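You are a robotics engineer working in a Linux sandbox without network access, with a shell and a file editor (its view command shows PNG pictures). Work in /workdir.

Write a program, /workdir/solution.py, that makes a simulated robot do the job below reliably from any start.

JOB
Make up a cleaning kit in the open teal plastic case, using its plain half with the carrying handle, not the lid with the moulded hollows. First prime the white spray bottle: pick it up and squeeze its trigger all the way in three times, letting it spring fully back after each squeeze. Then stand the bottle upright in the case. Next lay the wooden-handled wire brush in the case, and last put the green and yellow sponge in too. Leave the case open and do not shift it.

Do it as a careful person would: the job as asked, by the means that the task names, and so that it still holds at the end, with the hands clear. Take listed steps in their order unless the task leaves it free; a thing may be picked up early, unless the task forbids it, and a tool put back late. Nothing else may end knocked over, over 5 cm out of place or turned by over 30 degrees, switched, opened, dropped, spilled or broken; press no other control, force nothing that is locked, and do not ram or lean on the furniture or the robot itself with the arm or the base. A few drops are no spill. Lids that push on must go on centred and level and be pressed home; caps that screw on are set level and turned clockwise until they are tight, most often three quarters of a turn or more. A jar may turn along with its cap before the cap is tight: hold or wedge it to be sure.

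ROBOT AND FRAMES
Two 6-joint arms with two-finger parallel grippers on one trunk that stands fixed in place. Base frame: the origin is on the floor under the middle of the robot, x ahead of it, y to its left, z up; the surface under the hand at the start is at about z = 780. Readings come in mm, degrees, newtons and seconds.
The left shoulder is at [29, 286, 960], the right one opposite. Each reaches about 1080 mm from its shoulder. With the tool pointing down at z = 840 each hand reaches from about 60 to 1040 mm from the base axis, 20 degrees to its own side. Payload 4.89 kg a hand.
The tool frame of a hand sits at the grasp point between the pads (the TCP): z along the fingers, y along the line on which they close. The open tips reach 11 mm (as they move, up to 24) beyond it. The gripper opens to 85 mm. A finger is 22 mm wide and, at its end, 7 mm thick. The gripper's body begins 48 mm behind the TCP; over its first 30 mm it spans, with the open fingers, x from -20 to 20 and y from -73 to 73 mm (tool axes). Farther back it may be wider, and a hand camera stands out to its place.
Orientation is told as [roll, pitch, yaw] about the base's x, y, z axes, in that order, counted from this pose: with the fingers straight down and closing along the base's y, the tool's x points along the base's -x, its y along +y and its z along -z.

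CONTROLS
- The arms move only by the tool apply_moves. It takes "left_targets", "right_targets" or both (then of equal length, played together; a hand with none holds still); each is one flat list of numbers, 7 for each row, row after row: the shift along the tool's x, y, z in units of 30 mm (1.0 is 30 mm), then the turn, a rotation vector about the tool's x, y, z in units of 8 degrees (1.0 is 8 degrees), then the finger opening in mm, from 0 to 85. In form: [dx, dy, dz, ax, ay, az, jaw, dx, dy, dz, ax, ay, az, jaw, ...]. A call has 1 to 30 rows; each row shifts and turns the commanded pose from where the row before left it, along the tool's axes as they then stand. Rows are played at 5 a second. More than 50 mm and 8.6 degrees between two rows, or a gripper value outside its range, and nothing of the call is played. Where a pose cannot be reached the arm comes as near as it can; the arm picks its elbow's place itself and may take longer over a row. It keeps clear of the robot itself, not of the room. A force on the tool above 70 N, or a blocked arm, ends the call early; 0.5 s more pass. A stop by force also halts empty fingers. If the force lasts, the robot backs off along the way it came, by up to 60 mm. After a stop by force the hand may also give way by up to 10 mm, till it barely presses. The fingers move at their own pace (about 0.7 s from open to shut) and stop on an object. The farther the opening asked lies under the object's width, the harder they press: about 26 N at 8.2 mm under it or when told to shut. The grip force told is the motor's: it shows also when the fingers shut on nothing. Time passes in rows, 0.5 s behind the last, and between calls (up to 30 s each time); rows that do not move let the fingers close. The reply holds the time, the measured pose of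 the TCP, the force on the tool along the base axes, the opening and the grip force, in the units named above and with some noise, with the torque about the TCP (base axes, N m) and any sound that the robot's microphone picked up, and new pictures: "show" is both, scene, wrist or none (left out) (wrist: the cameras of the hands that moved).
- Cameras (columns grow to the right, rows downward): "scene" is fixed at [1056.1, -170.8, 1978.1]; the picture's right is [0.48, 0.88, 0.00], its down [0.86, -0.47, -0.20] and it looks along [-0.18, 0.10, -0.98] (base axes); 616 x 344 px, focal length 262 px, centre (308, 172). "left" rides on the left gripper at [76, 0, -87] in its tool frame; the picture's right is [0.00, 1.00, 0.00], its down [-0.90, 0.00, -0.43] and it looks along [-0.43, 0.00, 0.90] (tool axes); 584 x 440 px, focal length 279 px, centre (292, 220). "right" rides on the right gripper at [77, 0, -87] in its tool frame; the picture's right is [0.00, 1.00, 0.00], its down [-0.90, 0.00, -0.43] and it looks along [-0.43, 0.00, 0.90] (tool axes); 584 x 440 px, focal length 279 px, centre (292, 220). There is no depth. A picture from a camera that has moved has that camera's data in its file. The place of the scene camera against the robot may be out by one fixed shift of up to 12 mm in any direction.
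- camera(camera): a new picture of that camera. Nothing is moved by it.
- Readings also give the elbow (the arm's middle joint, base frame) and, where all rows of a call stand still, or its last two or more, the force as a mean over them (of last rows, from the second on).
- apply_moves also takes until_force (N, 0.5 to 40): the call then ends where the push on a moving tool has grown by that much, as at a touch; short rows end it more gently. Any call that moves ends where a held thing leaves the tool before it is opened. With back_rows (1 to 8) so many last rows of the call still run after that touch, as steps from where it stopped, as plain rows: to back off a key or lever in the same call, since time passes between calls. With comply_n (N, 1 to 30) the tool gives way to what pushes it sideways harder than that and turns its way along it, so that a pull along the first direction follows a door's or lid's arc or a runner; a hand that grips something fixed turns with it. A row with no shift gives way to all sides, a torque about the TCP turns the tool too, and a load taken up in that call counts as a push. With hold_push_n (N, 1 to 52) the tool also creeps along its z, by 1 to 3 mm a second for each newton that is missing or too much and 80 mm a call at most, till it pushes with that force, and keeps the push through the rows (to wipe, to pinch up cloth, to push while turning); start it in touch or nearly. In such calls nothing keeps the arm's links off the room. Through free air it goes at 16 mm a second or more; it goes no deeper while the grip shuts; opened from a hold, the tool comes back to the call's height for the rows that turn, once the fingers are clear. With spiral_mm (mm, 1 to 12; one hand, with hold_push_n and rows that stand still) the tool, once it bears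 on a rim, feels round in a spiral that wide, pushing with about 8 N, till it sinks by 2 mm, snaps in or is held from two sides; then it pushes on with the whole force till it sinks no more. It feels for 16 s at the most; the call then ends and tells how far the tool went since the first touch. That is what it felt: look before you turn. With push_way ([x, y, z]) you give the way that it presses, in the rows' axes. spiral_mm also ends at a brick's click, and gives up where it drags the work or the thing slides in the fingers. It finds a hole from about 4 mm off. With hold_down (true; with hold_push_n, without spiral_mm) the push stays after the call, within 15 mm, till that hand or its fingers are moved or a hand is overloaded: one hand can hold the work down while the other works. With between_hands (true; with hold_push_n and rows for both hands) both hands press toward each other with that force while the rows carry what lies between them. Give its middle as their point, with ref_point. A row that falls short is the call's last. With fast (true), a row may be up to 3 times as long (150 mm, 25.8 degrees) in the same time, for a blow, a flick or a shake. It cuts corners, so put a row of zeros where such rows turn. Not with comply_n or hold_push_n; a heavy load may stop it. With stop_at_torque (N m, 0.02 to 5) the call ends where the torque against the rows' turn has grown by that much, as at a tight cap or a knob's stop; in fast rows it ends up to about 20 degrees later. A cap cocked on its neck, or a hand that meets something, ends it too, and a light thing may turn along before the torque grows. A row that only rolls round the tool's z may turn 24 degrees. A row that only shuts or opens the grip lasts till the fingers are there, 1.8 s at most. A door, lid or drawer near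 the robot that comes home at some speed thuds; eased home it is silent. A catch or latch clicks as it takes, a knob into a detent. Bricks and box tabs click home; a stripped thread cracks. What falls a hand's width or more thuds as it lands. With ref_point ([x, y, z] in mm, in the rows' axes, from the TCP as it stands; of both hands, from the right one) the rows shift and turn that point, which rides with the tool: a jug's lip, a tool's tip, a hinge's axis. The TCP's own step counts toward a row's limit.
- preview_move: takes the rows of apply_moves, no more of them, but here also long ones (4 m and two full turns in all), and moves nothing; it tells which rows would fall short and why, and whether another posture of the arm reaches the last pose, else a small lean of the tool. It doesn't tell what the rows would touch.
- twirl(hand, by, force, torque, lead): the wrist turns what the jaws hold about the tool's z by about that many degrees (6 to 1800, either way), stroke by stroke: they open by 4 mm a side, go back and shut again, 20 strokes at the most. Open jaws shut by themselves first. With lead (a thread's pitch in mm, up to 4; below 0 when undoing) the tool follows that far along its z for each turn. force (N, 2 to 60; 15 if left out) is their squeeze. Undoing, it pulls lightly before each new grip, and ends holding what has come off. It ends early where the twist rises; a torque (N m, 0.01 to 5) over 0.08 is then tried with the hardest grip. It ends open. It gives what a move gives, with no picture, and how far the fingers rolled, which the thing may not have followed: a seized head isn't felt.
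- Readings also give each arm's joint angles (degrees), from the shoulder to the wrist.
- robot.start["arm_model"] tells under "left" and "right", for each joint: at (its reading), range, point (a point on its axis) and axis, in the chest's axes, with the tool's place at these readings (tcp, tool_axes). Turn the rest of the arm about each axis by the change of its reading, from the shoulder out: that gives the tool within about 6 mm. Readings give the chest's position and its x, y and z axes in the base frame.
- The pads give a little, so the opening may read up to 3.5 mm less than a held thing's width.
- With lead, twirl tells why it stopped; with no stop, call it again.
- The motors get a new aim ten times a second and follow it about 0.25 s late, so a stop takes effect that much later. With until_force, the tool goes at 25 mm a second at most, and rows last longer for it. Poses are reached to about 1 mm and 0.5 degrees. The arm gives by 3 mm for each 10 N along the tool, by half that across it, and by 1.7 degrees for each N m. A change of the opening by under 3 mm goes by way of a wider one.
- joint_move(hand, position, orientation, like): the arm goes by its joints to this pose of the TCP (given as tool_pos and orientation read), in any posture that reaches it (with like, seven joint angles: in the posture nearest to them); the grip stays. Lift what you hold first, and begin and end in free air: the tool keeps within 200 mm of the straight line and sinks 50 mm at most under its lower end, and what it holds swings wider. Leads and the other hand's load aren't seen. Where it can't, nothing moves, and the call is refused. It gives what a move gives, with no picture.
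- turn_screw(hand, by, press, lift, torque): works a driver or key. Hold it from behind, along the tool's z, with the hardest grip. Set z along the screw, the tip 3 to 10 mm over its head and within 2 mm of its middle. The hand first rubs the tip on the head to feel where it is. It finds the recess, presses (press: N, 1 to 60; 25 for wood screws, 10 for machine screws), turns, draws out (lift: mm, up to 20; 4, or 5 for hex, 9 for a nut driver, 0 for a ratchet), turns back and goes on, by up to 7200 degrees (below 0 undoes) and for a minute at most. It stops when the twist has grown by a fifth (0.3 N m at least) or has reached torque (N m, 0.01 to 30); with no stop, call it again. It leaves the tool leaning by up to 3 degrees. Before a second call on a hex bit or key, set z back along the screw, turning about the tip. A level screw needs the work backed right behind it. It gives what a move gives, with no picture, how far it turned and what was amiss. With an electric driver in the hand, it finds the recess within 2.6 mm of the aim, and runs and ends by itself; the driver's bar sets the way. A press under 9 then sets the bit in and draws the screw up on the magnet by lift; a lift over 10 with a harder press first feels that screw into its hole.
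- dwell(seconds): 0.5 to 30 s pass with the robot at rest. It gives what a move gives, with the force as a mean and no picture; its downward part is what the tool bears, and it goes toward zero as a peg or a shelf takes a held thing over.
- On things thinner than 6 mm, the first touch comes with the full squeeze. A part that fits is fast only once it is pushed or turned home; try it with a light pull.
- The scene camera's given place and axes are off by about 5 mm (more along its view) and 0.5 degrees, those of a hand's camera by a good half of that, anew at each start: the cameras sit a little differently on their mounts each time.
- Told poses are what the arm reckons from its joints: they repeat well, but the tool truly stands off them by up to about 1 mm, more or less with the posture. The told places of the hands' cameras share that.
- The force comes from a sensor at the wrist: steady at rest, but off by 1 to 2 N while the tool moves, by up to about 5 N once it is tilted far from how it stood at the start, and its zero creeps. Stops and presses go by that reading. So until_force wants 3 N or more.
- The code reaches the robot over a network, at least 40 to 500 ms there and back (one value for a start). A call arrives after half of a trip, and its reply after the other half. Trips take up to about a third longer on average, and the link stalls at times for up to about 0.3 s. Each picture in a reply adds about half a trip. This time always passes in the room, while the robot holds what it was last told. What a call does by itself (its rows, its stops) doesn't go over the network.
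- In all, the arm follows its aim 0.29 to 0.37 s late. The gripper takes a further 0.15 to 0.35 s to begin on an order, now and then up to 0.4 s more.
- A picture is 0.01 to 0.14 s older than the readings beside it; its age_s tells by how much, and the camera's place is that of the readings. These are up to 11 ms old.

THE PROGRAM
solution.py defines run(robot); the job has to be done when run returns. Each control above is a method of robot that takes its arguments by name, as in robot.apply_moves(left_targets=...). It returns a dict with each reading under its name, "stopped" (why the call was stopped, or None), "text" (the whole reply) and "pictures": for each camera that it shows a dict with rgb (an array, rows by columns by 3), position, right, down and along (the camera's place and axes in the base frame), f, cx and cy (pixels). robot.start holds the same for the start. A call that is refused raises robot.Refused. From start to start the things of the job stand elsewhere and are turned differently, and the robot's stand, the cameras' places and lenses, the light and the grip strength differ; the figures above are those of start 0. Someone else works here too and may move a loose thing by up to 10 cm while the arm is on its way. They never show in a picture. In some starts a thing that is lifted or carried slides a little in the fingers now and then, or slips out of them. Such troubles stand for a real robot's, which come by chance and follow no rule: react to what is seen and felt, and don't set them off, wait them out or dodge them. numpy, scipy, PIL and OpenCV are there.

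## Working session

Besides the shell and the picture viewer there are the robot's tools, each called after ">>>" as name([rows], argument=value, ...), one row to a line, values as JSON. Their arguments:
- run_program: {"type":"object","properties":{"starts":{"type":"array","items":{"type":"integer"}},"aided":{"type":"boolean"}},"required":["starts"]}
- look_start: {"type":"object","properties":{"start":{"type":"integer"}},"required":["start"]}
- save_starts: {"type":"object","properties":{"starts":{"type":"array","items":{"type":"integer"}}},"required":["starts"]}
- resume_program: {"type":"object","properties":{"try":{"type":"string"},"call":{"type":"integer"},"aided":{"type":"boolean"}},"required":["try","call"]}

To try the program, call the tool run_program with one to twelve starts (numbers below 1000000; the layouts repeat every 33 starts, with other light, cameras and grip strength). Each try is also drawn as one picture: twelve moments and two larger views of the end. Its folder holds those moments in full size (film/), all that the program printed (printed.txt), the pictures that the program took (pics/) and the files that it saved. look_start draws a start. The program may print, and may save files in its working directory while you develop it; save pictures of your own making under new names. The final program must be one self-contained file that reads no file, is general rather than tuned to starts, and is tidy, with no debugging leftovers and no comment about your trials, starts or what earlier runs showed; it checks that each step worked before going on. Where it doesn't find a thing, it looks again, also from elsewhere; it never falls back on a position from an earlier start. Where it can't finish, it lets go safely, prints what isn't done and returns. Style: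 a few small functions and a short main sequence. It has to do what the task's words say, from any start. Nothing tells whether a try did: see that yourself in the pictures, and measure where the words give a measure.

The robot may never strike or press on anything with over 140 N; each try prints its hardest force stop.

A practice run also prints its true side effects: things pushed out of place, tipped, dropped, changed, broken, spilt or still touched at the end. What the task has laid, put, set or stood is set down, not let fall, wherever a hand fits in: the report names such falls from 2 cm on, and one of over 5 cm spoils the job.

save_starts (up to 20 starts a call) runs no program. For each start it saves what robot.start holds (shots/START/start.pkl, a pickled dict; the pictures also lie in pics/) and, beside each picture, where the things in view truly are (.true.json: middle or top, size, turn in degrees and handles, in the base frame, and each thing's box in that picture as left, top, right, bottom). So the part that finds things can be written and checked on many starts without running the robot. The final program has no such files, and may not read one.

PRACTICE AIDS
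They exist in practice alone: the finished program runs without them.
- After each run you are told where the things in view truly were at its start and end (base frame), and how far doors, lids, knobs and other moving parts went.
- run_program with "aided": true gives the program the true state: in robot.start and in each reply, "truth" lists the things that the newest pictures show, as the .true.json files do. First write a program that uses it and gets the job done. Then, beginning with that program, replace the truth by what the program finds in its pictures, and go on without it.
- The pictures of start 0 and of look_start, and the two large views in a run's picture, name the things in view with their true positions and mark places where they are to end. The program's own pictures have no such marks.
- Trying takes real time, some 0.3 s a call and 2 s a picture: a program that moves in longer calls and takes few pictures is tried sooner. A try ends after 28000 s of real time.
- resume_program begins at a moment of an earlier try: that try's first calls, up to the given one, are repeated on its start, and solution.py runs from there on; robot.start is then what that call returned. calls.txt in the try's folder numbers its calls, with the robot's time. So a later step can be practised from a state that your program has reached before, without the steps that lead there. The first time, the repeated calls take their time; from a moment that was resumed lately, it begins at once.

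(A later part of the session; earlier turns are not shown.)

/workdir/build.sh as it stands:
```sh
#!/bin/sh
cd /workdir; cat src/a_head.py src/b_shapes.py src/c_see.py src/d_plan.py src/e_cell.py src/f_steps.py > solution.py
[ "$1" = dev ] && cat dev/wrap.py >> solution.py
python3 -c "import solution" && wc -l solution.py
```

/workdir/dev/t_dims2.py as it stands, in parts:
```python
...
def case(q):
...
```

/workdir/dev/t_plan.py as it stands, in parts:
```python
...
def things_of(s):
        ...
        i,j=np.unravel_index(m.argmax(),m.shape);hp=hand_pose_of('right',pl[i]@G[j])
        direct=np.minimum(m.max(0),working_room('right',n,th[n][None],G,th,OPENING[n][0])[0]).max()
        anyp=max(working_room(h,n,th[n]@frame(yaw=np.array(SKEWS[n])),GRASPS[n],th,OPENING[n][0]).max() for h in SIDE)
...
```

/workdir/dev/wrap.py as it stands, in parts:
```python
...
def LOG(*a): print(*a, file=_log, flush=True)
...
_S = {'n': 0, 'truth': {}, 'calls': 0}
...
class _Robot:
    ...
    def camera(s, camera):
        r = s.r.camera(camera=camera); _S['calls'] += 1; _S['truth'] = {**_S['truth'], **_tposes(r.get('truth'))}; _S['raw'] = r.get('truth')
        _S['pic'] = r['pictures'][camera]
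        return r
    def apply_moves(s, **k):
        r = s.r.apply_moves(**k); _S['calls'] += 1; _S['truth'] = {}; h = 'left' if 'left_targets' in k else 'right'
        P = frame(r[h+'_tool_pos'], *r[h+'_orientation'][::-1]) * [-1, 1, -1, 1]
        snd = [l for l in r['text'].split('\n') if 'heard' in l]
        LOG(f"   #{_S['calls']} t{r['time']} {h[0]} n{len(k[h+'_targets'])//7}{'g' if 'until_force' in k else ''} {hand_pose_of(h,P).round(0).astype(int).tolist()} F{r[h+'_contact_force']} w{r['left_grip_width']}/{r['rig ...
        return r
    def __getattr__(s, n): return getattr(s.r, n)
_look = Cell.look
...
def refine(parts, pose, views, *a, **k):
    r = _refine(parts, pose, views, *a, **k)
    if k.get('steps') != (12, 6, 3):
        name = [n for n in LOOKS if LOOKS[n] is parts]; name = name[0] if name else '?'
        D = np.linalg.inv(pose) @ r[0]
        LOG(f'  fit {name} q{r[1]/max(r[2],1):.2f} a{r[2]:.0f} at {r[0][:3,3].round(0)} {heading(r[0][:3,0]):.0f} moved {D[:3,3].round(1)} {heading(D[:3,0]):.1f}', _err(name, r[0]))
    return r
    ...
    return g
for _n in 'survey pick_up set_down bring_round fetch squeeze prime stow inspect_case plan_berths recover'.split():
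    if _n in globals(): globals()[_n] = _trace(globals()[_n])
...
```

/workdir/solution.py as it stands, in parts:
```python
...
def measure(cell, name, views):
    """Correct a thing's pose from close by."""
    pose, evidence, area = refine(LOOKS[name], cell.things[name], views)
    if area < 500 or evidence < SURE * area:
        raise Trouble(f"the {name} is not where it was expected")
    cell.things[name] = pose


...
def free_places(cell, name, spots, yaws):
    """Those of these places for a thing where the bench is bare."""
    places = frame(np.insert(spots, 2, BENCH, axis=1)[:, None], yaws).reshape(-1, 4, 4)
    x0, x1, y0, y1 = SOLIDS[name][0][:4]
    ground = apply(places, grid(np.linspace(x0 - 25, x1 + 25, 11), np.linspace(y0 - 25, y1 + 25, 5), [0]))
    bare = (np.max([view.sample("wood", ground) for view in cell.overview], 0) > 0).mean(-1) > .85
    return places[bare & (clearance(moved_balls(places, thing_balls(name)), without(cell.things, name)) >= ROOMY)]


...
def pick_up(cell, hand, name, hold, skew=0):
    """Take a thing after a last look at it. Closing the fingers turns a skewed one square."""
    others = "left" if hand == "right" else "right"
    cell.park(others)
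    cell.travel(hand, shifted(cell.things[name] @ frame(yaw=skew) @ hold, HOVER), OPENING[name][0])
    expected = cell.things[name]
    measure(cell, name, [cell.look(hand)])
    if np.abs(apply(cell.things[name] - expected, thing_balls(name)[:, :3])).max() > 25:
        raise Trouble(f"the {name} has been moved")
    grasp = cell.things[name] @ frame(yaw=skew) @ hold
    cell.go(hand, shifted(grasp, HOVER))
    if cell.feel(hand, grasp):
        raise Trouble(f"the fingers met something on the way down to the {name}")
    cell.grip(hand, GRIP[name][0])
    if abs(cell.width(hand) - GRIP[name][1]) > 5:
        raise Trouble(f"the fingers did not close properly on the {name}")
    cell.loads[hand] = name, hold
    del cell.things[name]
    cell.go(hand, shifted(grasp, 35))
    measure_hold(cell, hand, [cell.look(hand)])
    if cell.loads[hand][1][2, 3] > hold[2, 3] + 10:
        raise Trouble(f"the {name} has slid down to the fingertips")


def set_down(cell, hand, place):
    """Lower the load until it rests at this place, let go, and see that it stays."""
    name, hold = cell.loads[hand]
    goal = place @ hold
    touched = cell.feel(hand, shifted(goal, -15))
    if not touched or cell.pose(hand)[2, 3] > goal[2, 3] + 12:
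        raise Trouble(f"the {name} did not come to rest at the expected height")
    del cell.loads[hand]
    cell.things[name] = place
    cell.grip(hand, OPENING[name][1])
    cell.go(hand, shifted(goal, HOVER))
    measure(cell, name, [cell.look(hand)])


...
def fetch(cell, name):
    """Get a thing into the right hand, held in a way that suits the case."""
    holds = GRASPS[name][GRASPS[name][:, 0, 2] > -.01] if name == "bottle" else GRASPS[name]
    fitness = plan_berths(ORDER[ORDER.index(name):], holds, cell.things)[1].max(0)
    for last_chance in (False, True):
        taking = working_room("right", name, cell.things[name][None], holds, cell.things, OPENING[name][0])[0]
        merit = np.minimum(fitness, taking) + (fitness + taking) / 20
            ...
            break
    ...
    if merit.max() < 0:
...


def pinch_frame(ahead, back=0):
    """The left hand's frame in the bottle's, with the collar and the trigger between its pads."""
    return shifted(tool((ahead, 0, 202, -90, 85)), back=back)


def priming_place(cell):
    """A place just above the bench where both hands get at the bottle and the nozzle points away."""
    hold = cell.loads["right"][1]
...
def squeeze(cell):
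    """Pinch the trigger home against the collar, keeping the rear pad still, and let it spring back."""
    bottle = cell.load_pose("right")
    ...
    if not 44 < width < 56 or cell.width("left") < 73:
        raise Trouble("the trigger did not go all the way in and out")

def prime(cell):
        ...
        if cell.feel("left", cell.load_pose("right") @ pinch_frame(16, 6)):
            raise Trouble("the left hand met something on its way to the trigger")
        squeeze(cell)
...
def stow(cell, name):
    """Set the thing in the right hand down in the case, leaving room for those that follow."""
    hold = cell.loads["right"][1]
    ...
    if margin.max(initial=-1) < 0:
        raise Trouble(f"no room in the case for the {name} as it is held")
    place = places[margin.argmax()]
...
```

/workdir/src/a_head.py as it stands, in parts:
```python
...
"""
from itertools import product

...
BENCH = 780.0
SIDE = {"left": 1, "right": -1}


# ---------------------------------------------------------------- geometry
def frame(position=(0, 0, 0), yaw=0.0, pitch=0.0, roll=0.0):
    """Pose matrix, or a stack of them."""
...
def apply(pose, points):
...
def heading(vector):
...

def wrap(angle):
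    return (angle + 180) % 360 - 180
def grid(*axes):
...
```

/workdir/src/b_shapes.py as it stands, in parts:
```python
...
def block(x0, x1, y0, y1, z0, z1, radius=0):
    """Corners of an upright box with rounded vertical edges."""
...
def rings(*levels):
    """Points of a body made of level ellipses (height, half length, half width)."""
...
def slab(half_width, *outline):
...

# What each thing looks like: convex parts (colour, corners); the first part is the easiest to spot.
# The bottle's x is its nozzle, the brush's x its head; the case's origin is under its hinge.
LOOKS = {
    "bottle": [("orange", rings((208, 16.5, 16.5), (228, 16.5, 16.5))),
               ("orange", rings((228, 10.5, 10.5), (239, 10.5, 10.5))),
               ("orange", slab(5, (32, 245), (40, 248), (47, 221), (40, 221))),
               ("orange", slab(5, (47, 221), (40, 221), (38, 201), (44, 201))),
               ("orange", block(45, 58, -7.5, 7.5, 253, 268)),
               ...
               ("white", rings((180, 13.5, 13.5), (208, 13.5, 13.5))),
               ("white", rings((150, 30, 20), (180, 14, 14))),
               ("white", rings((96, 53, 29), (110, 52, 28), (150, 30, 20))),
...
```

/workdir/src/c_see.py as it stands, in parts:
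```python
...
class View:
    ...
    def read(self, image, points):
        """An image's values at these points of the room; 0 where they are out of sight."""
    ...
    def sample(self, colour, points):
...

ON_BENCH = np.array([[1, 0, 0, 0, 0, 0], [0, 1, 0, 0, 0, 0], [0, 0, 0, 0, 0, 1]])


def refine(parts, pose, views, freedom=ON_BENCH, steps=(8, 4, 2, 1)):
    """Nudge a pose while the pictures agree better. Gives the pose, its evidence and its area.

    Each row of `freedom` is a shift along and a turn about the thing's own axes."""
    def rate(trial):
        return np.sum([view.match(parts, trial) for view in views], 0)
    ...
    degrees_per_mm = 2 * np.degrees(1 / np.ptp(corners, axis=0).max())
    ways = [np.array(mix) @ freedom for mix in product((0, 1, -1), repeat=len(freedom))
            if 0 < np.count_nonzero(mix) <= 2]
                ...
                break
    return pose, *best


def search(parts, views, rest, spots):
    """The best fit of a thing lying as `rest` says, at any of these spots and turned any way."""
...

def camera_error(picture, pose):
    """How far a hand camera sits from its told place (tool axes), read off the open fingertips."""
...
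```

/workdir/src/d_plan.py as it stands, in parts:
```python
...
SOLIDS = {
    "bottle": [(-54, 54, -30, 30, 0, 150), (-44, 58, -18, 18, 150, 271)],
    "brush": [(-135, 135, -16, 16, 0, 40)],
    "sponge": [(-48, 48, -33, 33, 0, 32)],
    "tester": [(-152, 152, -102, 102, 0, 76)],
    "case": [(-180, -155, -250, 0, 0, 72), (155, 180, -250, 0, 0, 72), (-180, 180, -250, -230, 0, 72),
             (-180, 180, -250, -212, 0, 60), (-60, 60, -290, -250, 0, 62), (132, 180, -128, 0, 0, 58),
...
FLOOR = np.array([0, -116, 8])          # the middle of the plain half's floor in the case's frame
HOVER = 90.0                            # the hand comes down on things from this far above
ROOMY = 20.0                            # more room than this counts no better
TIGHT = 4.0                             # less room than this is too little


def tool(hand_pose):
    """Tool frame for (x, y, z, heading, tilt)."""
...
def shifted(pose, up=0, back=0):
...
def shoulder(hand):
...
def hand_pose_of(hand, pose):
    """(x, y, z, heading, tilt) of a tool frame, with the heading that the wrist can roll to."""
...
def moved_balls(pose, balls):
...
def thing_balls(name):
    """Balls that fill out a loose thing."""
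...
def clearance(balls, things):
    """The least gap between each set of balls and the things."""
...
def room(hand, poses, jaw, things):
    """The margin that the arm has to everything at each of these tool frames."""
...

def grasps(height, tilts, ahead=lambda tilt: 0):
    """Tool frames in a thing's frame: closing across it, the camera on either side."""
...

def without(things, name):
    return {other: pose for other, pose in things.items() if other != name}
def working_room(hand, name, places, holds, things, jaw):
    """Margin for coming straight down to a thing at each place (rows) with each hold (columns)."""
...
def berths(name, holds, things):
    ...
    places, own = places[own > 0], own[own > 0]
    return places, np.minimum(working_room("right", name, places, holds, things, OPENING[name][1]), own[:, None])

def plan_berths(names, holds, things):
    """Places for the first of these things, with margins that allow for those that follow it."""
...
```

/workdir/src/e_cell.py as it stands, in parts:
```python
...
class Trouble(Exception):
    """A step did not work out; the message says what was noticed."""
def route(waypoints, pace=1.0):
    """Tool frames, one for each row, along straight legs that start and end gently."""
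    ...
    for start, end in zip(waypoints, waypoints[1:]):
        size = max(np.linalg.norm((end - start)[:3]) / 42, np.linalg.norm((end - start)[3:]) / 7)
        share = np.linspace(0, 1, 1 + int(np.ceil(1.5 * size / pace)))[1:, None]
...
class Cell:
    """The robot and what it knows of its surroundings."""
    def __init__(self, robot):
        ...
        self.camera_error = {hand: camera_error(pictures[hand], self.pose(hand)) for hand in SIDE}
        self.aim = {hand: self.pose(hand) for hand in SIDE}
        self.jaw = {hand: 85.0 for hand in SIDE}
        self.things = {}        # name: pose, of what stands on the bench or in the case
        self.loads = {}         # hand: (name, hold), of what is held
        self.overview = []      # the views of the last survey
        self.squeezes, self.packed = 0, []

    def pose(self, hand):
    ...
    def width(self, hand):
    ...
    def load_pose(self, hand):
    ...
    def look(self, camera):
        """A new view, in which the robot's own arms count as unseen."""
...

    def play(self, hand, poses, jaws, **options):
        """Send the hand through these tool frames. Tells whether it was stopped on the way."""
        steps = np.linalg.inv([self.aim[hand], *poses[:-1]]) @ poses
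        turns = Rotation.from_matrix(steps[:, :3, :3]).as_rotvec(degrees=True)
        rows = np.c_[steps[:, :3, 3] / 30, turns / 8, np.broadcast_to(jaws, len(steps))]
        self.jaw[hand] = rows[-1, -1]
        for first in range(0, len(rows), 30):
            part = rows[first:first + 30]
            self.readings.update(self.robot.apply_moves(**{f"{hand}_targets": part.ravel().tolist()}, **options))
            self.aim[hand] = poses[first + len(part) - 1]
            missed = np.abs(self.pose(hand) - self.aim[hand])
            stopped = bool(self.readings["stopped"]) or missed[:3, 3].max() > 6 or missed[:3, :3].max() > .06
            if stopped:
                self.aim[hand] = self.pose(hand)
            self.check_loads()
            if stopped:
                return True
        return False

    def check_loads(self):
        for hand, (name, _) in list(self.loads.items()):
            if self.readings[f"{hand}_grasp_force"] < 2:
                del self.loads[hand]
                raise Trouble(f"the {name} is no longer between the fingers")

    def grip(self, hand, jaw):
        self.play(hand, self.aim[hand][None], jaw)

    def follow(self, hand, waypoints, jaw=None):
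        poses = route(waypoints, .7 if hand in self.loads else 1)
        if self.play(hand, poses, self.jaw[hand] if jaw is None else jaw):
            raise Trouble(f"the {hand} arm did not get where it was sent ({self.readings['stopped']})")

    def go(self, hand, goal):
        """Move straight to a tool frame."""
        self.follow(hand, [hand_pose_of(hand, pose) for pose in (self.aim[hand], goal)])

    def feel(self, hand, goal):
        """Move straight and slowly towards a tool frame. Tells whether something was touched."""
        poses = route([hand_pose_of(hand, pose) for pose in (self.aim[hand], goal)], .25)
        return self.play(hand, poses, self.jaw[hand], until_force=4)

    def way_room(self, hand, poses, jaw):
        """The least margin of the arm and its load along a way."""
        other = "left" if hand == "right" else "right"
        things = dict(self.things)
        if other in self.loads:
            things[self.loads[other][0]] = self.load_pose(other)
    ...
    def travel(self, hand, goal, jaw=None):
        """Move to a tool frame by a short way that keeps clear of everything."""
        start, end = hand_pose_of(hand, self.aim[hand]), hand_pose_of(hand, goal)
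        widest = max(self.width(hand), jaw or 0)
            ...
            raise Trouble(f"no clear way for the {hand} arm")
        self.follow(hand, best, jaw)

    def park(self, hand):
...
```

```bash
cd /workdir && cp -r src dev/src_010 && python3 - <<'E'
import re
def sub(f,a,b):
    s=open(f).read();assert s.count(a)==1,(f,a,s.count(a));open(f,'w').write(s.replace(a,b))
f='src/b_shapes.py'
s=open(f).read()
i=s.index('    "bottle": [("orange"');j=s.index('               ("white", rings((150, 30, 20)')
s=s[:i]+'''    "bottle": [("orange", rings((209, 16.5, 16.5), (227, 16.5, 16.5))),
               ("orange", rings((227, 10.5, 10.5), (238, 10.5, 10.5))),
               ("orange", slab(5, (33, 245), (41, 246), (48, 221), (41, 221))),
               ("orange", slab(5, (48, 221), (41, 221), (40, 201), (45, 201))),
               ("orange", block(47, 58, -7.5, 7.5, 253, 265)),
               ("white", rings((180, 13.5, 13.5), (208, 13.5, 13.5))),
               ("white", slab(12, (-39, 230), (-31, 259), (-22, 266), (46, 269), (46, 251), (-34, 227))),
'''+s[j:]
s=s.replace('''# What each thing looks like''','''def posed(parts, pose):
    return [(colour, apply(pose, corners)) for colour, corners in parts]


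# What each thing looks like''')
s=s.rstrip('\n')+'''
NECK_AND_TRIGGER = LOOKS["bottle"][:6]

# The other ways a thing may lie after a fall. A fallen bottle's x runs from its foot to its head.
TOPPLED = {
    "bottle": [posed(LOOKS["bottle"], frame((0, 0, 29), 90 * side, 0, 90 * side)) for side in (1, -1)],
    "brush": [posed(LOOKS["brush"], frame((0, 19 * side, 14), roll=90 * side)) for side in (1, -1)]
    + [posed([LOOKS["brush"][k] for k in (1, 0, 2)], frame((0, 0, 37), roll=180))],
    "sponge": [posed(LOOKS["sponge"][::-1], frame((0, 0, 31), roll=180))],
}


'''
open(f,'w').write(s)

f='src/c_see.py'
sub(f,'''ON_BENCH = np.array([[1, 0, 0, 0, 0, 0], [0, 1, 0, 0, 0, 0], [0, 0, 0, 0, 0, 1]])


def refine(parts, pose, views, freedom=ON_BENCH, steps=(8, 4, 2, 1)):
    """Nudge a pose while the pictures agree better. Gives the pose, its evidence and its area.

    Each row of `freedom` is a shift along and a turn about the thing's own axes."""
''','''# Which of x, y, z, roll, pitch and yaw, in a thing's own axes, a fit may change.
ON_BENCH, BETWEEN_PADS, LEANING = [0, 1, 5], [0, 2, 4], [0, 1, 2, 4, 5]
Fit = namedtuple("Fit", "pose evidence area parts")


def refine(parts, pose, views, freedom=ON_BENCH, steps=(8, 4, 2, 1)):
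    """Nudge a pose while the pictures agree better."""
''')
sub(f,"np.array(mix) @ freedom for","np.array(mix) @ np.eye(6)[freedom] for")
sub(f,"    return pose, *best\n","    return Fit(pose, *best, parts)\n")
s=open(f).read();i=s.index('def search');j=s.index('def camera_error')
s=s[:i]+'''def best_fit(fits):
    return max(fits, key=lambda fit: fit.evidence, default=Fit(None, 0, 0, None))


def convincing(fit, least_area=500):
    return fit.area >= least_area and fit.evidence >= .25 * fit.area


def search(parts, views, spots):
    """The best fit of a thing at any of these spots, turned any way."""
    probes = [(colour, .3 * corners.mean(0) + .7 * corners[::1 + len(corners) // 7]) for colour, corners in parts]
    middle = probes[0][1].mean(0)
    shown = np.max([view.sample(parts[0][0], spots + [0, 0, middle[2]]) for view in views], 0) > 0
    poses = frame(spots[shown][:, None], np.arange(0, 360, 10)).reshape(-1, 4, 4) @ frame(-middle * [1, 1, 0])
    votes = sum(view.sample(colour, apply(poses, points)).sum(-1) for view in views for colour, points in probes)
    fits = []
    for _ in range(3 if len(poses) else 0):
        seed = poses[votes.argmax()]
        fits += [refine(parts, seed @ frame(yaw=turn), views, steps=(12, 6, 3)) for turn in (0, 180)]
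        votes[np.linalg.norm(poses[:, :3] - seed[:3], axis=1) @ [60, 0, 0, 1] < 50] = -np.inf
    return best_fit(fits)


'''+s[j:]
open(f,'w').write(s)
sub('src/a_head.py','from itertools import product','from collections import namedtuple\nfrom contextlib import suppress\nfrom itertools import product')

f='src/d_plan.py'
sub(f,'''    "brush": [(-135, 135, -16, 16, 0, 40)],''','''    "fallen bottle": [(0, 150, -54, 54, 0, 60), (150, 271, -58, 58, 10, 47)],
    "brush": [(-135, 135, -16, 16, 0, 40)],''')
sub(f,'''    "tester": [(-152, 152, -102, 102, 0, 76)],''','''    "tester": [(-152, 152, -102, 102, 0, 76)],
    "obstacle": [(-50, 50, -50, 50, 0, 60)],''')
sub(f,'''HOVER = 90.0                            # the hand comes down on things from this far above
''','''HOVER = 90.0                            # the hand comes down on things from this far above
LIFT = 50.0                             # things are carried this high over the bare bench
''')
s=open(f).read();i=s.index('def grasps');j=s.index('def without')
s=s[:i]+'''def grasps(height, tilts, ahead):
    """Tool frames in a thing's frame: closing across it, the camera on either side."""
    return tool([(x, 0, height, turn, tilt * (-1 if turn else 1))
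                 for tilt in tilts for x in ahead(tilt) for turn in (0, 180)])


GRASPS = {"bottle": grasps(255, range(-70, 71, 10), lambda tilt: [max(-3, -tilt / 4)]),
          "fallen bottle": grasps(33, range(-40, 1, 10), lambda tilt: [187]),
          "brush": grasps(33, range(-40, 41, 10), lambda tilt: [20 - tilt / 10, 55 - tilt / 10]),
          "sponge": grasps(25, range(-40, 41, 10), lambda tilt: [-tilt / 5])}
# Finger openings: on the way to a thing, to grip it, the least and most it then reads, to let it go.
Jaws = namedtuple("Jaws", "take grip least most release")
JAWS = {"bottle": Jaws(70, 10, 19, 29, 60), "fallen bottle": Jaws(56, 10, 20, 36, 52),
        "brush": Jaws(54, 6, 15, 40, 44), "sponge": Jaws(85, 50, 46, 60, 74)}
SKEWS = {"bottle": (0, -10, 10, -20, 20, -30, 30, -40, 40), "brush": (0,), "sponge": (0,)}
ORDER = ("bottle", "brush", "sponge")


'''+s[j:]
s=s.replace("OPENING[name][1]","JAWS[name].release")
open(f,'w').write(s)

f='src/e_cell.py'
s=open(f).read()
s=s.replace("/ 42, np.linalg.norm((end - start)[3:]) / 7)","/ 42, np.linalg.norm((end - start)[3:]) / 6.5)")
s=s.replace("        self.aim = {hand: self.pose(hand) for hand in SIDE}\n","")
s=s.replace('''        self.overview = []      # the views of the last survey
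        self.squeezes, self.packed = 0, []
''','''        self.looks = dict(LOOKS)
        self.overview = []      # the views of the last survey
        self.packed, self.dropped, self.squeezes = set(), set(), 0
''')
i=s.index('    def play');j=s.index('    def way_room')
s=s[:i]+'''    def play(self, hand, poses, jaws, **options):
        """Send the hand through these tool frames. Tells whether it got to the last of them."""
        jaws = np.broadcast_to(jaws, len(poses))
        self.jaw[hand] = jaws[-1]
        for first in range(0, len(poses), 30):
            part = poses[first:first + 30]
            steps = np.linalg.inv([self.pose(hand), *part[:-1]]) @ part
            turns = Rotation.from_matrix(steps[:, :3, :3]).as_rotvec(degrees=True)
            rows = np.c_[steps[:, :3, 3] / 30, turns / 8, jaws[first:first + 30]].ravel().tolist()
            reply = self.robot.apply_moves(**{f"{hand}_targets": rows}, **options)
            self.readings.update(reply)
            self.check_loads()
            missed = np.abs(self.pose(hand) - part[-1])
            if reply["stopped"] or missed[:3, 3].max() > 10 or missed[:3, :3].max() > .06:
                return False
        return True

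    def check_loads(self):
        """Notice a thing that has left the fingers, and reckon with it below them."""
        for hand, (name, _) in list(self.loads.items()):
            if self.readings[f"{hand}_grasp_force"] < 1.5:
                self.readings.update(self.robot.dwell(seconds=1))
            if self.readings[f"{hand}_grasp_force"] < 1.5:
                self.things[name] = levelled(self.load_pose(hand), BENCH)
                self.dropped.add(name)
                del self.loads[hand]
                raise Trouble(f"the {name} is no longer between the fingers")

    def grip(self, hand, jaw):
        for _ in range(2):
            if self.play(hand, self.pose(hand)[None], jaw):
                return

    def follow(self, hand, poses, jaw=None):
        if not self.play(hand, poses, self.jaw[hand] if jaw is None else jaw):
            raise Trouble(f"the {hand} arm did not get where it was sent ({self.readings['stopped']})")

    def line(self, hand, goal, pace):
        return route([hand_pose_of(hand, pose) for pose in (self.pose(hand), goal)], pace)

    def go(self, hand, goal):
        self.follow(hand, self.line(hand, goal, .7))

    def feel(self, hand, goal, slack):
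        """Move slowly towards a tool frame till something is touched; tell how far short that is.

        A touch more than `slack` before the goal counts only when it is felt twice."""
        short = np.inf
        while True:
            arrived = self.play(hand, self.line(hand, goal, .25), self.jaw[hand], until_force=4)
            before, short = short, np.linalg.norm((goal - self.pose(hand))[:3, 3])
            if arrived or short < slack or before - short < 4:
                return short

'''+s[j:]
s=s.replace("hand_pose_of(hand, self.aim[hand]), hand_pose_of(hand, goal)","hand_pose_of(hand, self.pose(hand)), hand_pose_of(hand, goal)")
s=s.replace("        self.follow(hand, best, jaw)\n","        self.follow(hand, route(best, .7 if hand in self.loads else 1), jaw)\n")
s=s.rstrip('\n')+'''

    def withdraw(self, hand):
        """Draw the empty hand out upwards or backwards, whichever has more room."""
        here = self.pose(hand)
        ways = [self.line(hand, goal, .5) for goal in (shifted(here, up=HOVER), shifted(here, back=HOVER))]
        way = max(ways, key=lambda way: sum(self.way_room(hand, pose[None], self.width(hand)) for pose in way))
        self.play(hand, way, self.jaw[hand])


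'''
open(f,'w').write(s)
sub('src/a_head.py','def wrap(angle):','''def levelled(pose, height):
    return frame((*pose[:2, 3], height), heading(pose[:3, 0]))


def wrap(angle):''')
E
cat > src/f_steps.py <<'E'
# ---------------------------------------------------------------- finding things

LOOKOUTS = [((560, 220, 1300, -5, 12), (620, -260, 1300, 5, 12)),
            ((690, 170, 1270, -25, 25), (700, -380, 1270, 25, 20)),
            ((450, 330, 1270, 15, 5), (520, -150, 1300, 30, 5))]


def over_floor(cell, name, pose):
    """Whether a thing at this pose is within the walls of the case's plain half, seen from above."""
    middle = thing_balls(name)[:, :3].mean(0)
    x, y, _ = apply(np.linalg.inv(cell.things["case"]) @ pose, [middle])[0] - FLOOR
    return abs(x) < 150 and abs(y) < 105


def search_fallen(cell, name, spots):
    """The best fit of a thing that has fallen: it may lie any way up, or lean on something."""
    spots = np.vstack([spots + [0, 0, up] for up in (0, 35, 70)])
    fit = best_fit(search(parts, cell.overview, spots) for parts in [LOOKS[name], *TOPPLED[name]])
    if fit.pose is None:
        return fit
    leaning = refine(fit.parts, fit.pose, cell.overview, LEANING)
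    ground = BENCH + FLOOR[2] * over_floor(cell, name, leaning.pose)
    level = refine(fit.parts, levelled(leaning.pose, ground), cell.overview)
    return level if level.evidence > .8 * leaning.evidence else leaning


def find(cell, name):
    """Look for a thing all over the bench. Tells whether it shows."""
    spacing = 10 if name in ORDER else 25
    spots = grid(np.arange(350, 1250, spacing), np.arange(-700, 700, spacing), [BENCH])
    fit = search_fallen(cell, name, spots) if name in cell.dropped else search(LOOKS[name], cell.overview, spots)
    if not convincing(fit, 150):
        return False
    cell.things[name] = refine(fit.parts, fit.pose, cell.overview, steps=(2, 1)).pose
    cell.looks[name] = fit.parts
    return True


def measure(cell, name, view):
    """Correct a thing's pose from close by."""
    fit = refine(cell.looks[name], cell.things[name], [view])
    if not convincing(fit) or np.abs(apply(fit.pose - cell.things[name], thing_balls(name)[:, :3])).max() > 30:
        raise Trouble(f"the {name} is not where it was expected")
    cell.things[name] = fit.pose


def inspect_case(cell):
    """Look down into the case with the empty right hand, and see that what was packed is still there."""
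    middle = apply(cell.things["case"], [FLOOR])[0]
    bearing = heading(middle - shoulder("right"))
    away = frame(yaw=bearing)[:2, 0]
    poses = tool([(*(middle[:2] - gap * away), 1170, bearing, gap / 10) for gap in range(80, 481, 40)])
    cell.travel("right", poses[np.argmax(room("right", poses, 85, cell.things) >= ROOMY)], 85)
    view = cell.look("right")
    measure(cell, "case", view)
    cell.overview.append(view)
    for name in sorted(cell.packed):
        fit = refine(cell.looks[name], cell.things[name], [view])
        if fit.evidence < 0 or not over_floor(cell, name, fit.pose):
            cell.packed.remove(name)
            cell.dropped.add(name)


def survey(cell):
    """Find all that is not yet packed, looking from other places for anything that does not show."""
    cell.overview, found = [], set()
    for lookouts in LOOKOUTS:
        for hand, lookout in zip(SIDE, lookouts):
            cell.travel(hand, tool(lookout), 85)
        cell.overview += [cell.look(camera) for camera in ("left", "right", "scene")]
        if "case" not in found and find(cell, "case"):
            found.add("case")
            inspect_case(cell)
        if "case" in found:
            found |= {name for name in LOOKS if name not in found | cell.packed and find(cell, name)}
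        missing = [name for name in ("case", *ORDER) if name not in found | cell.packed]
        if not missing:
            return
    raise Trouble(f"cannot see the {missing[0]}")


def free_places(cell, name, spots, yaws):
    """Those of these places for a thing where the bench is bare."""
    places = frame(np.insert(spots, 2, BENCH, axis=1)[:, None], yaws).reshape(-1, 4, 4)
    x0, x1, y0, y1 = SOLIDS[name][0][:4]
    ground = apply(places, grid(np.linspace(x0 - 25, x1 + 25, 11), np.linspace(y0 - 25, y1 + 25, 5), [0]))
    bare = (np.max([view.sample("wood", ground) for view in cell.overview], 0) > 0).mean(-1) > .85
    places = places[bare & (clearance(moved_balls(places, thing_balls(name)), without(cell.things, name)) >= ROOMY)]
    if not len(places):
        raise Trouble(f"no free place on the bench for the {name}")
    return places


# ---------------------------------------------------------------- handling things

def take_hold(cell, hand, name, hold, skew=0):
    """Grip a thing after a last look at it. Closing the fingers turns a skewed one square."""
    jaws = JAWS[name]
    cell.park(OTHER[hand])
    cell.travel(hand, shifted(cell.things[name] @ frame(yaw=skew) @ hold, HOVER), jaws.take)
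    measure(cell, name, cell.look(hand))
    grasp = cell.things[name] @ frame(yaw=skew) @ hold
    cell.go(hand, shifted(grasp, HOVER))
    if cell.feel(hand, grasp, 4) > 8:
        raise Trouble(f"the fingers met something on the way down to the {name}")
    cell.grip(hand, jaws.grip)
    if not jaws.least < cell.width(hand) < jaws.most or cell.readings[f"{hand}_grasp_force"] < 1.5:
        raise Trouble(f"the fingers did not close properly on the {name}")


def pick_up(cell, hand, name, hold, skew=0):
    take_hold(cell, hand, name, hold, skew)
    cell.loads[hand] = name, hold
    del cell.things[name]
    cell.go(hand, shifted(cell.pose(hand), LIFT))


def set_down(cell, hand, place):
    """Lower the load until it rests at this place, let go, and see that it stays."""
    name, hold = cell.loads[hand]
    goal, above = place @ hold, cell.pose(hand)[2, 3] - (place @ hold)[2, 3]
    cell.go(hand, shifted(goal, above))
    if cell.feel(hand, shifted(goal, -15), 22) > 55:
        cell.things["obstacle"] = place
        cell.go(hand, shifted(goal, above))
        raise Trouble(f"the {name} met something on the way down")
    del cell.loads[hand]
    cell.things[name] = place
    cell.dropped.add(name)          # till it has been seen to stay
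    cell.grip(hand, max(JAWS[name].release, cell.width(hand) + 12))
    cell.go(hand, shifted(goal, HOVER))
    measure(cell, name, cell.look(hand))
    cell.dropped.remove(name)


def stand_up(cell):
    """Take the fallen bottle by its neck and raise it over its foot."""
    name, jaws = "fallen bottle", JAWS["fallen bottle"]
    cell.things[name], cell.looks[name] = cell.things.pop("bottle"), cell.looks["bottle"]

    def arc(hold):
        lying = cell.things[name]
        pitches = np.linspace(-np.degrees(np.arcsin(lying[2, 0])), -90, 30)
        return levelled(lying, lying[2, 3]) @ frame((0, 0, 2), pitch=pitches) @ frame((0, 0, -2)) @ hold

    def margin(plan):
        hand, hold = plan
        poses = np.concatenate([arc(hold), [shifted(arc(hold)[0], HOVER), shifted(arc(hold)[-1], back=HOVER)]])
        return room(hand, poses, jaws.take, without(cell.things, name)).min()

    try:
        hand, hold = max(product(SIDE, GRASPS[name]), key=margin)
        if margin((hand, hold)) < -5:
            raise Trouble("neither hand can stand the fallen bottle up")
        take_hold(cell, hand, name, hold)
        cell.follow(hand, arc(hold))
        cell.grip(hand, jaws.release)
        cell.go(hand, shifted(cell.pose(hand), back=HOVER))
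    finally:
        lying = cell.things.pop(name)
        cell.things["bottle"] = levelled(lying, lying[2, 3]) @ frame((-29, 0, 0), 90)


def worth(margin):
    """Room is worth having up to a point, while a tight fit counts heavily against a plan."""
    return np.minimum(margin, 14) + 5 * np.minimum(margin - TIGHT, 0)


def bring_round(cell, name, holds, fitness, least):
    """Move a thing to a free place where the right hand gets it better, if that gives over `least` of room."""
    things, jaw, skews = cell.things, JAWS[name].take, np.array(SKEWS[name])
    places = free_places(cell, name, grid(range(520, 801, 40), range(-240, 201, 40)), np.arange(0, 360, 20))
    onward = np.minimum(working_room("right", name, places, holds, things, jaw), fitness + 8).max(1)
    effort = np.linalg.norm((places - things[name])[:, :3], axis=1) @ [.5, 0, 0, .003]
    plans = []
    for hand in SIDE:
        taking = working_room(hand, name, things[name] @ frame(yaw=skews), GRASPS[name], things, jaw)
        ease = taking - np.abs(skews)[:, None] / 4
        putting = np.minimum(working_room(hand, name, places, GRASPS[name], things, jaw), onward[:, None])
        merit = worth(ease.max(0)) + worth(putting - 6) - effort[:, None] - GRASPS[name][:, 2, 2]
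        place, hold = np.unravel_index(merit.argmax(), merit.shape)
        skew = ease[:, hold].argmax()
        margin = min(taking[skew, hold], putting[place, hold])
        plans.append((merit.max(), margin, hand, GRASPS[name][hold], skews[skew], places[place]))
    _, margin, hand, hold, skew, place = max(plans, key=lambda plan: plan[0])
    if margin > least:
        pick_up(cell, hand, name, hold, skew)
        cell.travel(hand, shifted(place @ hold, LIFT))
        set_down(cell, hand, place)


def unpacked(cell):
    return [name for name in ORDER if name not in cell.packed]


def fetch(cell, name):
    """Get a thing into the right hand, held in a way that suits the case."""
    holds = GRASPS[name][GRASPS[name][:, 0, 2] > -.01] if name == "bottle" else GRASPS[name]
    fitness = plan_berths(unpacked(cell), holds, cell.things)[1].max(0, initial=-99)

    def merit():
        taking = working_room("right", name, cell.things[name][None], holds, cell.things, JAWS[name].take)[0]
        return np.minimum(fitness, taking) + (fitness + taking) / 20

    if merit().max() < min(fitness.max() - 1, 8):
        bring_round(cell, name, holds, fitness, max(merit().max(), LAST_RESORT))
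    if merit().max() < LAST_RESORT:
        raise Trouble(f"no room to get the {name} into the case")
    pick_up(cell, "right", name, holds[merit().argmax()])


def stow(cell, name):
    """Set the thing in the right hand down in the case, leaving room for those that follow."""
    hold = cell.loads["right"][1]
    places, margin = plan_berths(unpacked(cell), hold[None], cell.things)
    if margin.max(initial=-99) < LAST_RESORT:
        raise Trouble(f"no room in the case for the {name} as it is held")
    place = places[margin.argmax()]
    cell.travel("right", shifted(place @ hold, HOVER))
    set_down(cell, "right", place)
    cell.packed.add(name)


# ---------------------------------------------------------------- priming

def pinch_frame(ahead, back=0):
    """The left hand's frame in the bottle's, with the collar and the trigger between its pads."""
    return shifted(tool((ahead, 0, 205, -90, 85)), back=back)


def priming_place(cell):
    """A place just above the bench where both hands get at the bottle and the nozzle points away."""
    hold = cell.loads["right"][1]
    places = free_places(cell, "bottle", grid(range(500, 861, 30), range(-240, 241, 30)), np.arange(-40, 71, 10))
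    places = np.concatenate([shifted(places, LIFT + up) for up in (0, 60, 120)])
    margins = [room("left", places @ pinch_frame(16, back), 85, cell.things) for back in (0, 60, 120)]
    margin = np.min([room("right", places @ hold, 30, cell.things), *margins], 0)
    off_centre = np.linalg.norm(places[:, :3, 3] - [650, -60, BENCH], axis=1) + 3 * np.abs(heading(places[:, :3, 0]) - 20)
    return places[(worth(margin - 4) - places[:, 2, 3] / 10 - off_centre / 50).argmax()]


def straighten(cell, place):
    """See with the left camera how the bottle has slid or swung between the pads, and make up for it."""
    fit = refine(NECK_AND_TRIGGER, cell.load_pose("right"), [cell.look("left")], BETWEEN_PADS, (8, 4, 2, 1, .5))
    hold = np.linalg.inv(fit.pose) @ cell.pose("right")
    if not convincing(fit):
        raise Trouble("the bottle does not sit in the hand as expected")
    cell.loads["right"] = "bottle", hold
    if hold[2, 3] > 270:
        raise Trouble("the bottle has slid down to the fingertips")
    cell.go("right", place @ hold)


def squeeze(cell):
    """Pinch the trigger home against the collar, keeping the rear pad still, and let it spring back."""
    bottle = cell.load_pose("right")
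    stroke = np.array([bottle @ pinch_frame(ahead, back) for ahead, back in ((15, 7), (13, 8), (11, 9), (9.5, 10))])
    cell.follow("left", stroke[[0, 0, 1, 1, 2, 2, 3, 3, 3, 3]], [63, 63, 59, 59, 55, 55, 50, 50, 35, 35])
    cell.grip("left", 35)
    went_home = 44 < cell.width("left") < 56
    cell.squeezes += went_home
    cell.follow("left", stroke[[3, 2, 2, 1, 1, 0, 0, 0]], [55, 55, 59, 59, 63, 63, 76, 76])
    cell.grip("left", 85)
    if not went_home:
        raise Trouble("the trigger did not go all the way in")


def prime(cell):
    place = priming_place(cell)
    cell.travel("right", place @ cell.loads["right"][1])
    cell.travel("left", place @ pinch_frame(16, 120), 85)
    straighten(cell, place)
    while cell.squeezes < 3:
        if cell.feel("left", cell.load_pose("right") @ pinch_frame(16, 6), 0) > 4:
            raise Trouble("the left hand met something on its way to the trigger")
        squeeze(cell)
        cell.go("left", place @ pinch_frame(16, 120))
        straighten(cell, place)
    cell.park("left")


# ---------------------------------------------------------------- the job

def put_aside(cell, hand):
    """Set the load down right below the hand or, failing that, at the nearest free place."""
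    name, hold = cell.loads[hand]
    here = cell.load_pose(hand)
    place = levelled(here, BENCH + FLOOR[2] * over_floor(cell, name, here))
    if min(clearance(moved_balls(place, thing_balls(name)), cell.things),
           room(hand, (place @ hold)[None], JAWS[name].release, cell.things)[0]) < LAST_RESORT:
        places = free_places(cell, name, grid(range(480, 901, 30), range(-300, 301, 30)), heading(here[:3, :1].T))
        margin = working_room(hand, name, places, hold[None], cell.things, JAWS[name].release)[:, 0]
        place = places[(worth(margin) - np.linalg.norm((places - here)[:, :3, 3], axis=1) / 30).argmax()]
        cell.park(OTHER[hand])
        cell.travel(hand, shifted(place @ hold, LIFT))
    set_down(cell, hand, place)


def let_go(cell):
    """Draw the empty hands clear of the things and set down what is still held."""
    for hand in SIDE:
        if hand not in cell.loads and cell.pose(hand)[2, 3] < BENCH + 380:
            cell.grip(hand, min(cell.width(hand) + 20, 85))
            cell.withdraw(hand)
    for hand in list(cell.loads):
        put_aside(cell, hand)
    cell.things.pop("obstacle", None)


def pack(cell):
    """Do whatever is left of the job."""
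    survey(cell)
    if cell.looks["bottle"] is not LOOKS["bottle"]:
        stand_up(cell)
        survey(cell)
    for name in unpacked(cell):
        fetch(cell, name)
        if name == "bottle" and cell.squeezes < 3:
            prime(cell)
        stow(cell, name)
    inspect_case(cell)
    if unpacked(cell):
        raise Trouble(f"the {unpacked(cell)[0]} is no longer where it was put")
    cell.park("right")


def run(robot):
    cell = Cell(robot)
    for attempt in range(12):
        try:
            if attempt:
                let_go(cell)
            pack(cell)
            print("The bottle is primed and the kit is packed.")
            return
        except (Trouble, robot.Refused) as trouble:
            print(f"Setback: {trouble}.")
    with suppress(Trouble, robot.Refused):
        let_go(cell)
    print(f"Not finished: {cell.squeezes} of 3 squeezes made; not packed: {', '.join(unpacked(cell)) or 'nothing'}.")
E
python3 - <<'E'
def sub(f,a,b):
    s=open(f).read();assert s.count(a)==1,(f,a,s.count(a));open(f,'w').write(s.replace(a,b))
sub('src/a_head.py','SIDE = {"left": 1, "right": -1}\n','SIDE = {"left": 1, "right": -1}\nOTHER = {"left": "right", "right": "left"}\n')
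sub('src/d_plan.py','TIGHT = 4.0                             # less room than this is too little\n','TIGHT = 4.0                             # less room than this is avoided\nLAST_RESORT = -5.0                      # the boxes and balls are generous, so this may still fit\n')
sub('src/e_cell.py','''        other = "left" if hand == "right" else "right"
        things = dict(self.things)
''','''        other, things = OTHER[hand], dict(self.things)
''')
f='dev/wrap.py'
sub(f,"name = [n for n in LOOKS if LOOKS[n] is parts]; name = name[0] if name else '?'","name = [n for n in LOOKS if LOOKS[n] is parts]+[f'{n}~{k}' for n in TOPPLED for k,p in enumerate(TOPPLED[n]) if p is parts]; name = name[0] if name else 'bottle'")
sub(f,"'survey pick_up set_down bring_round fetch squeeze prime stow inspect_case plan_berths recover'","'survey take_hold set_down bring_round fetch squeeze prime stow plan_berths let_go put_aside stand_up'")
sub(f,"        _S['pic'] = r['pictures'][camera]\n","""        _S['pic'] = r['pictures'][camera]
        for t in r.get('truth') or []:
            if t['name'] in ('spray bottle','wire brush','sponge','tool case'):
                c = np.array(t['centre'], float); o = _S.setdefault('last', {}).get(t['name'])
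                if o is not None and np.abs(c-o).max() > 12: LOG('  TRUTH', t['name'], o, '->', c, 'yaw', t.get('yaw'), 'tilt', t.get('tilt'))
                _S['last'][t['name']] = c
""")
sub(f,"    def __getattr__","    def dwell(s, **k):\n        r = s.r.dwell(**k); _S['calls'] += 1; LOG(f\"   #{_S['calls']} dwell w{r['left_grip_width']}/{r['right_grip_width']}\", r['stopped'] or ''); return r\n    def __getattr__")
E
./build.sh dev && cd dev && sed -i "s/OPENING\[n\]\[0\]/JAWS[n].take/g" t_plan.py && timeout 560 python3 t_plan.py | cut -c1-190
```

```text
1051 solution.py
0 bo 6 (60, -85, -15) az-31 t50 dir6 any20 | br 10 (-6, -159, 176) az160 t0 dir6 any20 | sp 7 (-70, -79, 90) az74 t-10 dir6 any20 6s
1 bo 7 (-79, -79, 15) az-18 t0 dir7 any20 | br 12 (-5, -153, 0) az-33 t0 dir4 any20 | sp 9 (50, -78, -90) az-123 t-40 dir9 any20 8s
2 bo 8 (-79, -65, 180) az17 t40 dir-39 any20 | br 12 (-6, -147, -8) az-171 t-10 dir-16 any20 | sp 9 (60, -79, -90) az107 t-10 dir9 any20 7s
3 bo 6 (59, -85, -15) az53 t20 dir6 any20 | br 10 (-6, -158, 176) az-116 t0 dir10 any20 | sp 7 (-70, -79, -90) az158 t-10 dir7 any20 8s
4 bo 8 (69, -86, -45) az1 t60 dir8 any20 | br 8 (-12, -158, 172) az-142 t-30 dir8 any20 | sp 5 (-70, -78, -105) az121 t-20 dir4 any20 4s
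5 bo 6 (80, -93, 90) az5 t30 dir-7 any20 | br 9 (-6, -164, 172) az87 t-10 dir9 any20 | sp 9 (-50, -79, -90) az5 t20 dir9 any20 5s
6 bo 7 (-79, -79, 15) az-49 t20 dir7 any20 | br 12 (-5, -153, 0) az-64 t0 dir-0 any20 | sp 9 (50, -79, -90) az-154 t-40 dir9 any20 8s
7 bo 5 (-80, -79, 165) az73 t50 dir-80 any20 | br 12 (-6, -153, 0) az88 t0 dir12 any20 | sp 9 (60, -79, -90) az-2 t10 dir9 any20 8s
8 bo 12 (-80, -72, 180) az31 t60 dir-108 any14 | br 12 (-6, -147, -8) az-157 t-10 dir12 any20 | sp 9 (60, -79, -90) az121 t-10 dir9 any20 7s
9 bo 8 (-79, -86, 180) az-31 t30 dir-270 any20 | br 12 (-6, -153, 0) az149 t0 dir12 any20 | sp 9 (60, -78, -90) az59 t-10 dir9 any20 8s
10 bo 11 (60, -65, 0) az-5 t40 dir11 any20 | br 12 (-6, -152, 180) az-5 t0 dir12 any20 | sp 9 (-69, -78, -90) az-95 t-40 dir6 any20 8s
11 bo 8 (-80, -72, 180) az-49 t30 dir8 any20 | br 12 (-6, -146, -8) az123 t-10 dir12 any20 | sp 9 (59, -78, -90) az41 t-10 dir9 any20 8s
12 bo 7 (-80, -72, 180) az48 t40 dir7 any20 | br 12 (-6, -146, -8) az-140 t-10 dir10 any20 | sp 9 (59, -78, -90) az138 t-10 dir9 any20 9s
13 bo 7 (-80, -78, -165) az86 t50 dir7 any20 | br 12 (-6, -153, 0) az-109 t0 dir12 any20 | sp 9 (59, -79, -90) az161 t0 dir9 any20 9s
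14 bo 10 (-80, -93, -90) az51 t50 dir10 any20 | br 8 (-6, -165, 8) az149 t-20 dir8 any20 | sp 9 (40, -79, -90) az51 t-10 dir9 any20 6s
15 bo 7 (-80, -79, 15) az-18 t10 dir-52 any20 | br 12 (-6, -153, 0) az-33 t0 dir12 any20 | sp 9 (50, -79, -90) az-123 t-40 dir9 any20 9s
16 bo 3 (-80, -79, 165) az-68 t10 dir3 any20 | br 12 (-6, -153, 0) az-53 t0 dir8 any20 | sp 9 (59, -79, -90) az37 t-10 dir9 any20 12s
17 bo 6 (59, -92, 0) az54 t10 dir-184 any20 | br 9 (0, -153, 180) az54 t20 dir9 any20 | sp 6 (-80, -78, -90) az-36 t0 dir5 any20 12s
18 bo 7 (-80, -79, -165) az73 t60 dir-107 any20 | br 12 (-6, -153, 0) az-122 t0 dir12 any20 | sp 9 (50, -79, -90) az148 t-40 dir9 any20 11s
19 bo 8 (50, -78, 15) az-3 t70 dir-7 any20 | br 9 (-5, -158, 176) az158 t-10 dir9 any20 | sp 6 (-79, -78, -90) az-108 t-30 dir5 any20 7s
20 bo 6 (59, -92, 0) az-43 t50 dir-72 any20 | br 9 (0, -152, 180) az-43 t20 dir9 any20 | sp 6 (-80, -78, -90) az-133 t0 dir6 any20 9s
21 bo 11 (-89, -93, -105) az27 t40 dir-0 any20 | br 8 (0, -165, 8) az140 t-20 dir2 any20 | sp 9 (30, -79, 90) az-138 t-10 dir9 any20 6s
22 bo 3 (-80, -79, 165) az-64 t20 dir-5 any20 | br 12 (-6, -153, 0) az-49 t0 dir12 any20 | sp 9 (60, -79, -90) az41 t-10 dir9 any20 11s
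23 bo 4 (80, -93, -90) az37 t0 dir-8 any20 | br 9 (-6, -164, 172) az-61 t-10 dir9 any20 | sp 9 (-50, -78, -90) az-143 t-10 dir8 any20 9s
24 bo 10 (-110, -93, 90) az-10 t50 dir-1 any20 | br 9 (-6, -165, 8) az-92 t-10 dir-9 any-3 | sp 9 (30, -79, -90) az170 t-40 dir9 any20 5s
25 bo 8 (-79, -64, 180) az40 t40 dir-11 any20 | br 12 (-5, -146, -8) az-148 t-10 dir12 any20 | sp 9 (60, -78, -90) az130 t-10 dir9 any20 8s
26 bo 10 (-89, -92, 105) az-14 t60 dir10 any20 | br 9 (-6, -165, 8) az-111 t-10 dir9 any20 | sp 9 (49, -79, -90) az151 t-40 dir9 any20 5s
27 bo 8 (-80, -64, 180) az49 t40 dir-69 any20 | br 12 (-6, -146, -8) az-139 t-10 dir7 any7 | sp 9 (59, -79, -90) az139 t-10 dir9 any20 8s
28 bo 12 (-80, -72, 180) az26 t50 dir12 any20 | br 12 (-6, -147, -8) az-162 t-10 dir-2 any20 | sp 9 (60, -79, -90) az116 t-10 dir9 any20 7s
29 bo 10 (-79, -71, 180) az-21 t50 dir10 any20 | br 11 (-5, -153, 0) az159 t-10 dir11 any20 | sp 9 (60, -79, -90) az69 t-10 dir9 any20 6s
30 bo 7 (-80, -79, 15) az-58 t50 dir-230 any20 | br 12 (-6, -153, 0) az-73 t0 dir12 any20 | sp 9 (50, -79, -90) az-163 t-40 dir9 any20 8s
31 bo 7 (-80, -78, 165) az65 t50 dir7 any20 | br 12 (-6, -152, 0) az80 t0 dir11 any20 | sp 9 (60, -78, -90) az-10 t10 dir9 any20 8s
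32 bo 7 (-80, -79, 15) az-34 t20 dir7 any20 | br 12 (-6, -153, 0) az-49 t0 dir-0 any20 | sp 9 (50, -78, -90) az-139 t-40 dir9 any20 8s
```

```bash
cd /workdir/dev && cat > t_24.py <<'E'
from t_plan import *
for s in (24,27,21):
  th=things_of(s)
  print(s,{n:(p[:2,3].round(),heading(p[:3,0]).round()) for n,p in th.items()})
  th.pop('bottle')
  for x in (-100,-60,-20,20,55,90):
    G=grasps(33,range(-40,41,10),lambda t:[x-t/10])
    print(x,[[working_room(h,'brush',th['brush'][None],G,th,j).max().round() for h in SIDE] for j in (54,42)])
E
python3 t_24.py; python3 -c "
import cv2
a=cv2.imread('/workdir/shots/24/pics/000_scene.png');cv2.imwrite('/workdir/view/a.png',cv2.resize(a[:300,200:560],None,fx=3,fy=3,interpolation=cv2.INTER_CUBIC))"
```

```text
24 {'bottle': (array([707.,  42.]), np.float64(-70.0)), 'brush': (array([770., 355.]), np.float64(50.0)), 'sponge': (array([764., 170.]), np.float64(35.0)), 'case': (array([1100., -284.]), np.float64(-100.0)), 'tester': (array([964., 334.]), np.float64(45.0))}
-100 [[np.float64(20.0), np.float64(20.0)], [np.float64(20.0), np.float64(20.0)]]
-60 [[np.float64(17.0), np.float64(16.0)], [np.float64(20.0), np.float64(19.0)]]
-20 [[np.float64(-1.0), np.float64(-1.0)], [np.float64(-1.0), np.float64(-1.0)]]
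20 [[np.float64(-5.0), np.float64(-9.0)], [np.float64(-0.0), np.float64(-9.0)]]
55 [[np.float64(-3.0), np.float64(-44.0)], [np.float64(2.0), np.float64(-44.0)]]
90 [[np.float64(0.0), np.float64(-80.0)], [np.float64(4.0), np.float64(-80.0)]]
27 {'bottle': (array([806., 146.]), np.float64(-143.0)), 'brush': (array([641., 151.]), np.float64(-38.0)), 'sponge': (array([728., 205.]), np.float64(35.0)), 'case': (array([ 997., -294.]), np.float64(-131.0)), 'tester': (array([928., 369.]), np.float64(45.0))}
-100 [[np.float64(20.0), np.float64(20.0)], [np.float64(20.0), np.float64(20.0)]]
-60 [[np.float64(20.0), np.float64(20.0)], [np.float64(20.0), np.float64(20.0)]]
-20 [[np.float64(19.0), np.float64(19.0)], [np.float64(20.0), np.float64(20.0)]]
20 [[np.float64(7.0), np.float64(7.0)], [np.float64(13.0), np.float64(13.0)]]
55 [[np.float64(0.0), np.float64(0.0)], [np.float64(6.0), np.float64(6.0)]]
90 [[np.float64(20.0), np.float64(20.0)], [np.float64(20.0), np.float64(20.0)]]
21 {'bottle': (array([ 844., -108.]), np.float64(121.0)), 'brush': (array([664., 410.]), np.float64(39.0)), 'sponge': (array([728., 135.]), np.float64(35.0)), 'case': (array([ 899., -463.]), np.float64(132.0)), 'tester': (array([928., 299.]), np.float64(45.0))}
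-100 [[np.float64(20.0), np.float64(20.0)], [np.float64(20.0), np.float64(20.0)]]
-60 [[np.float64(20.0), np.float64(20.0)], [np.float64(20.0), np.float64(20.0)]]
-20 [[np.float64(20.0), np.float64(19.0)], [np.float64(20.0), np.float64(19.0)]]
20 [[np.float64(20.0), np.float64(8.0)], [np.float64(20.0), np.float64(8.0)]]
55 [[np.float64(20.0), np.float64(-24.0)], [np.float64(20.0), np.float64(-24.0)]]
90 [[np.float64(20.0), np.float64(-58.0)], [np.float64(20.0), np.float64(-58.0)]]
```

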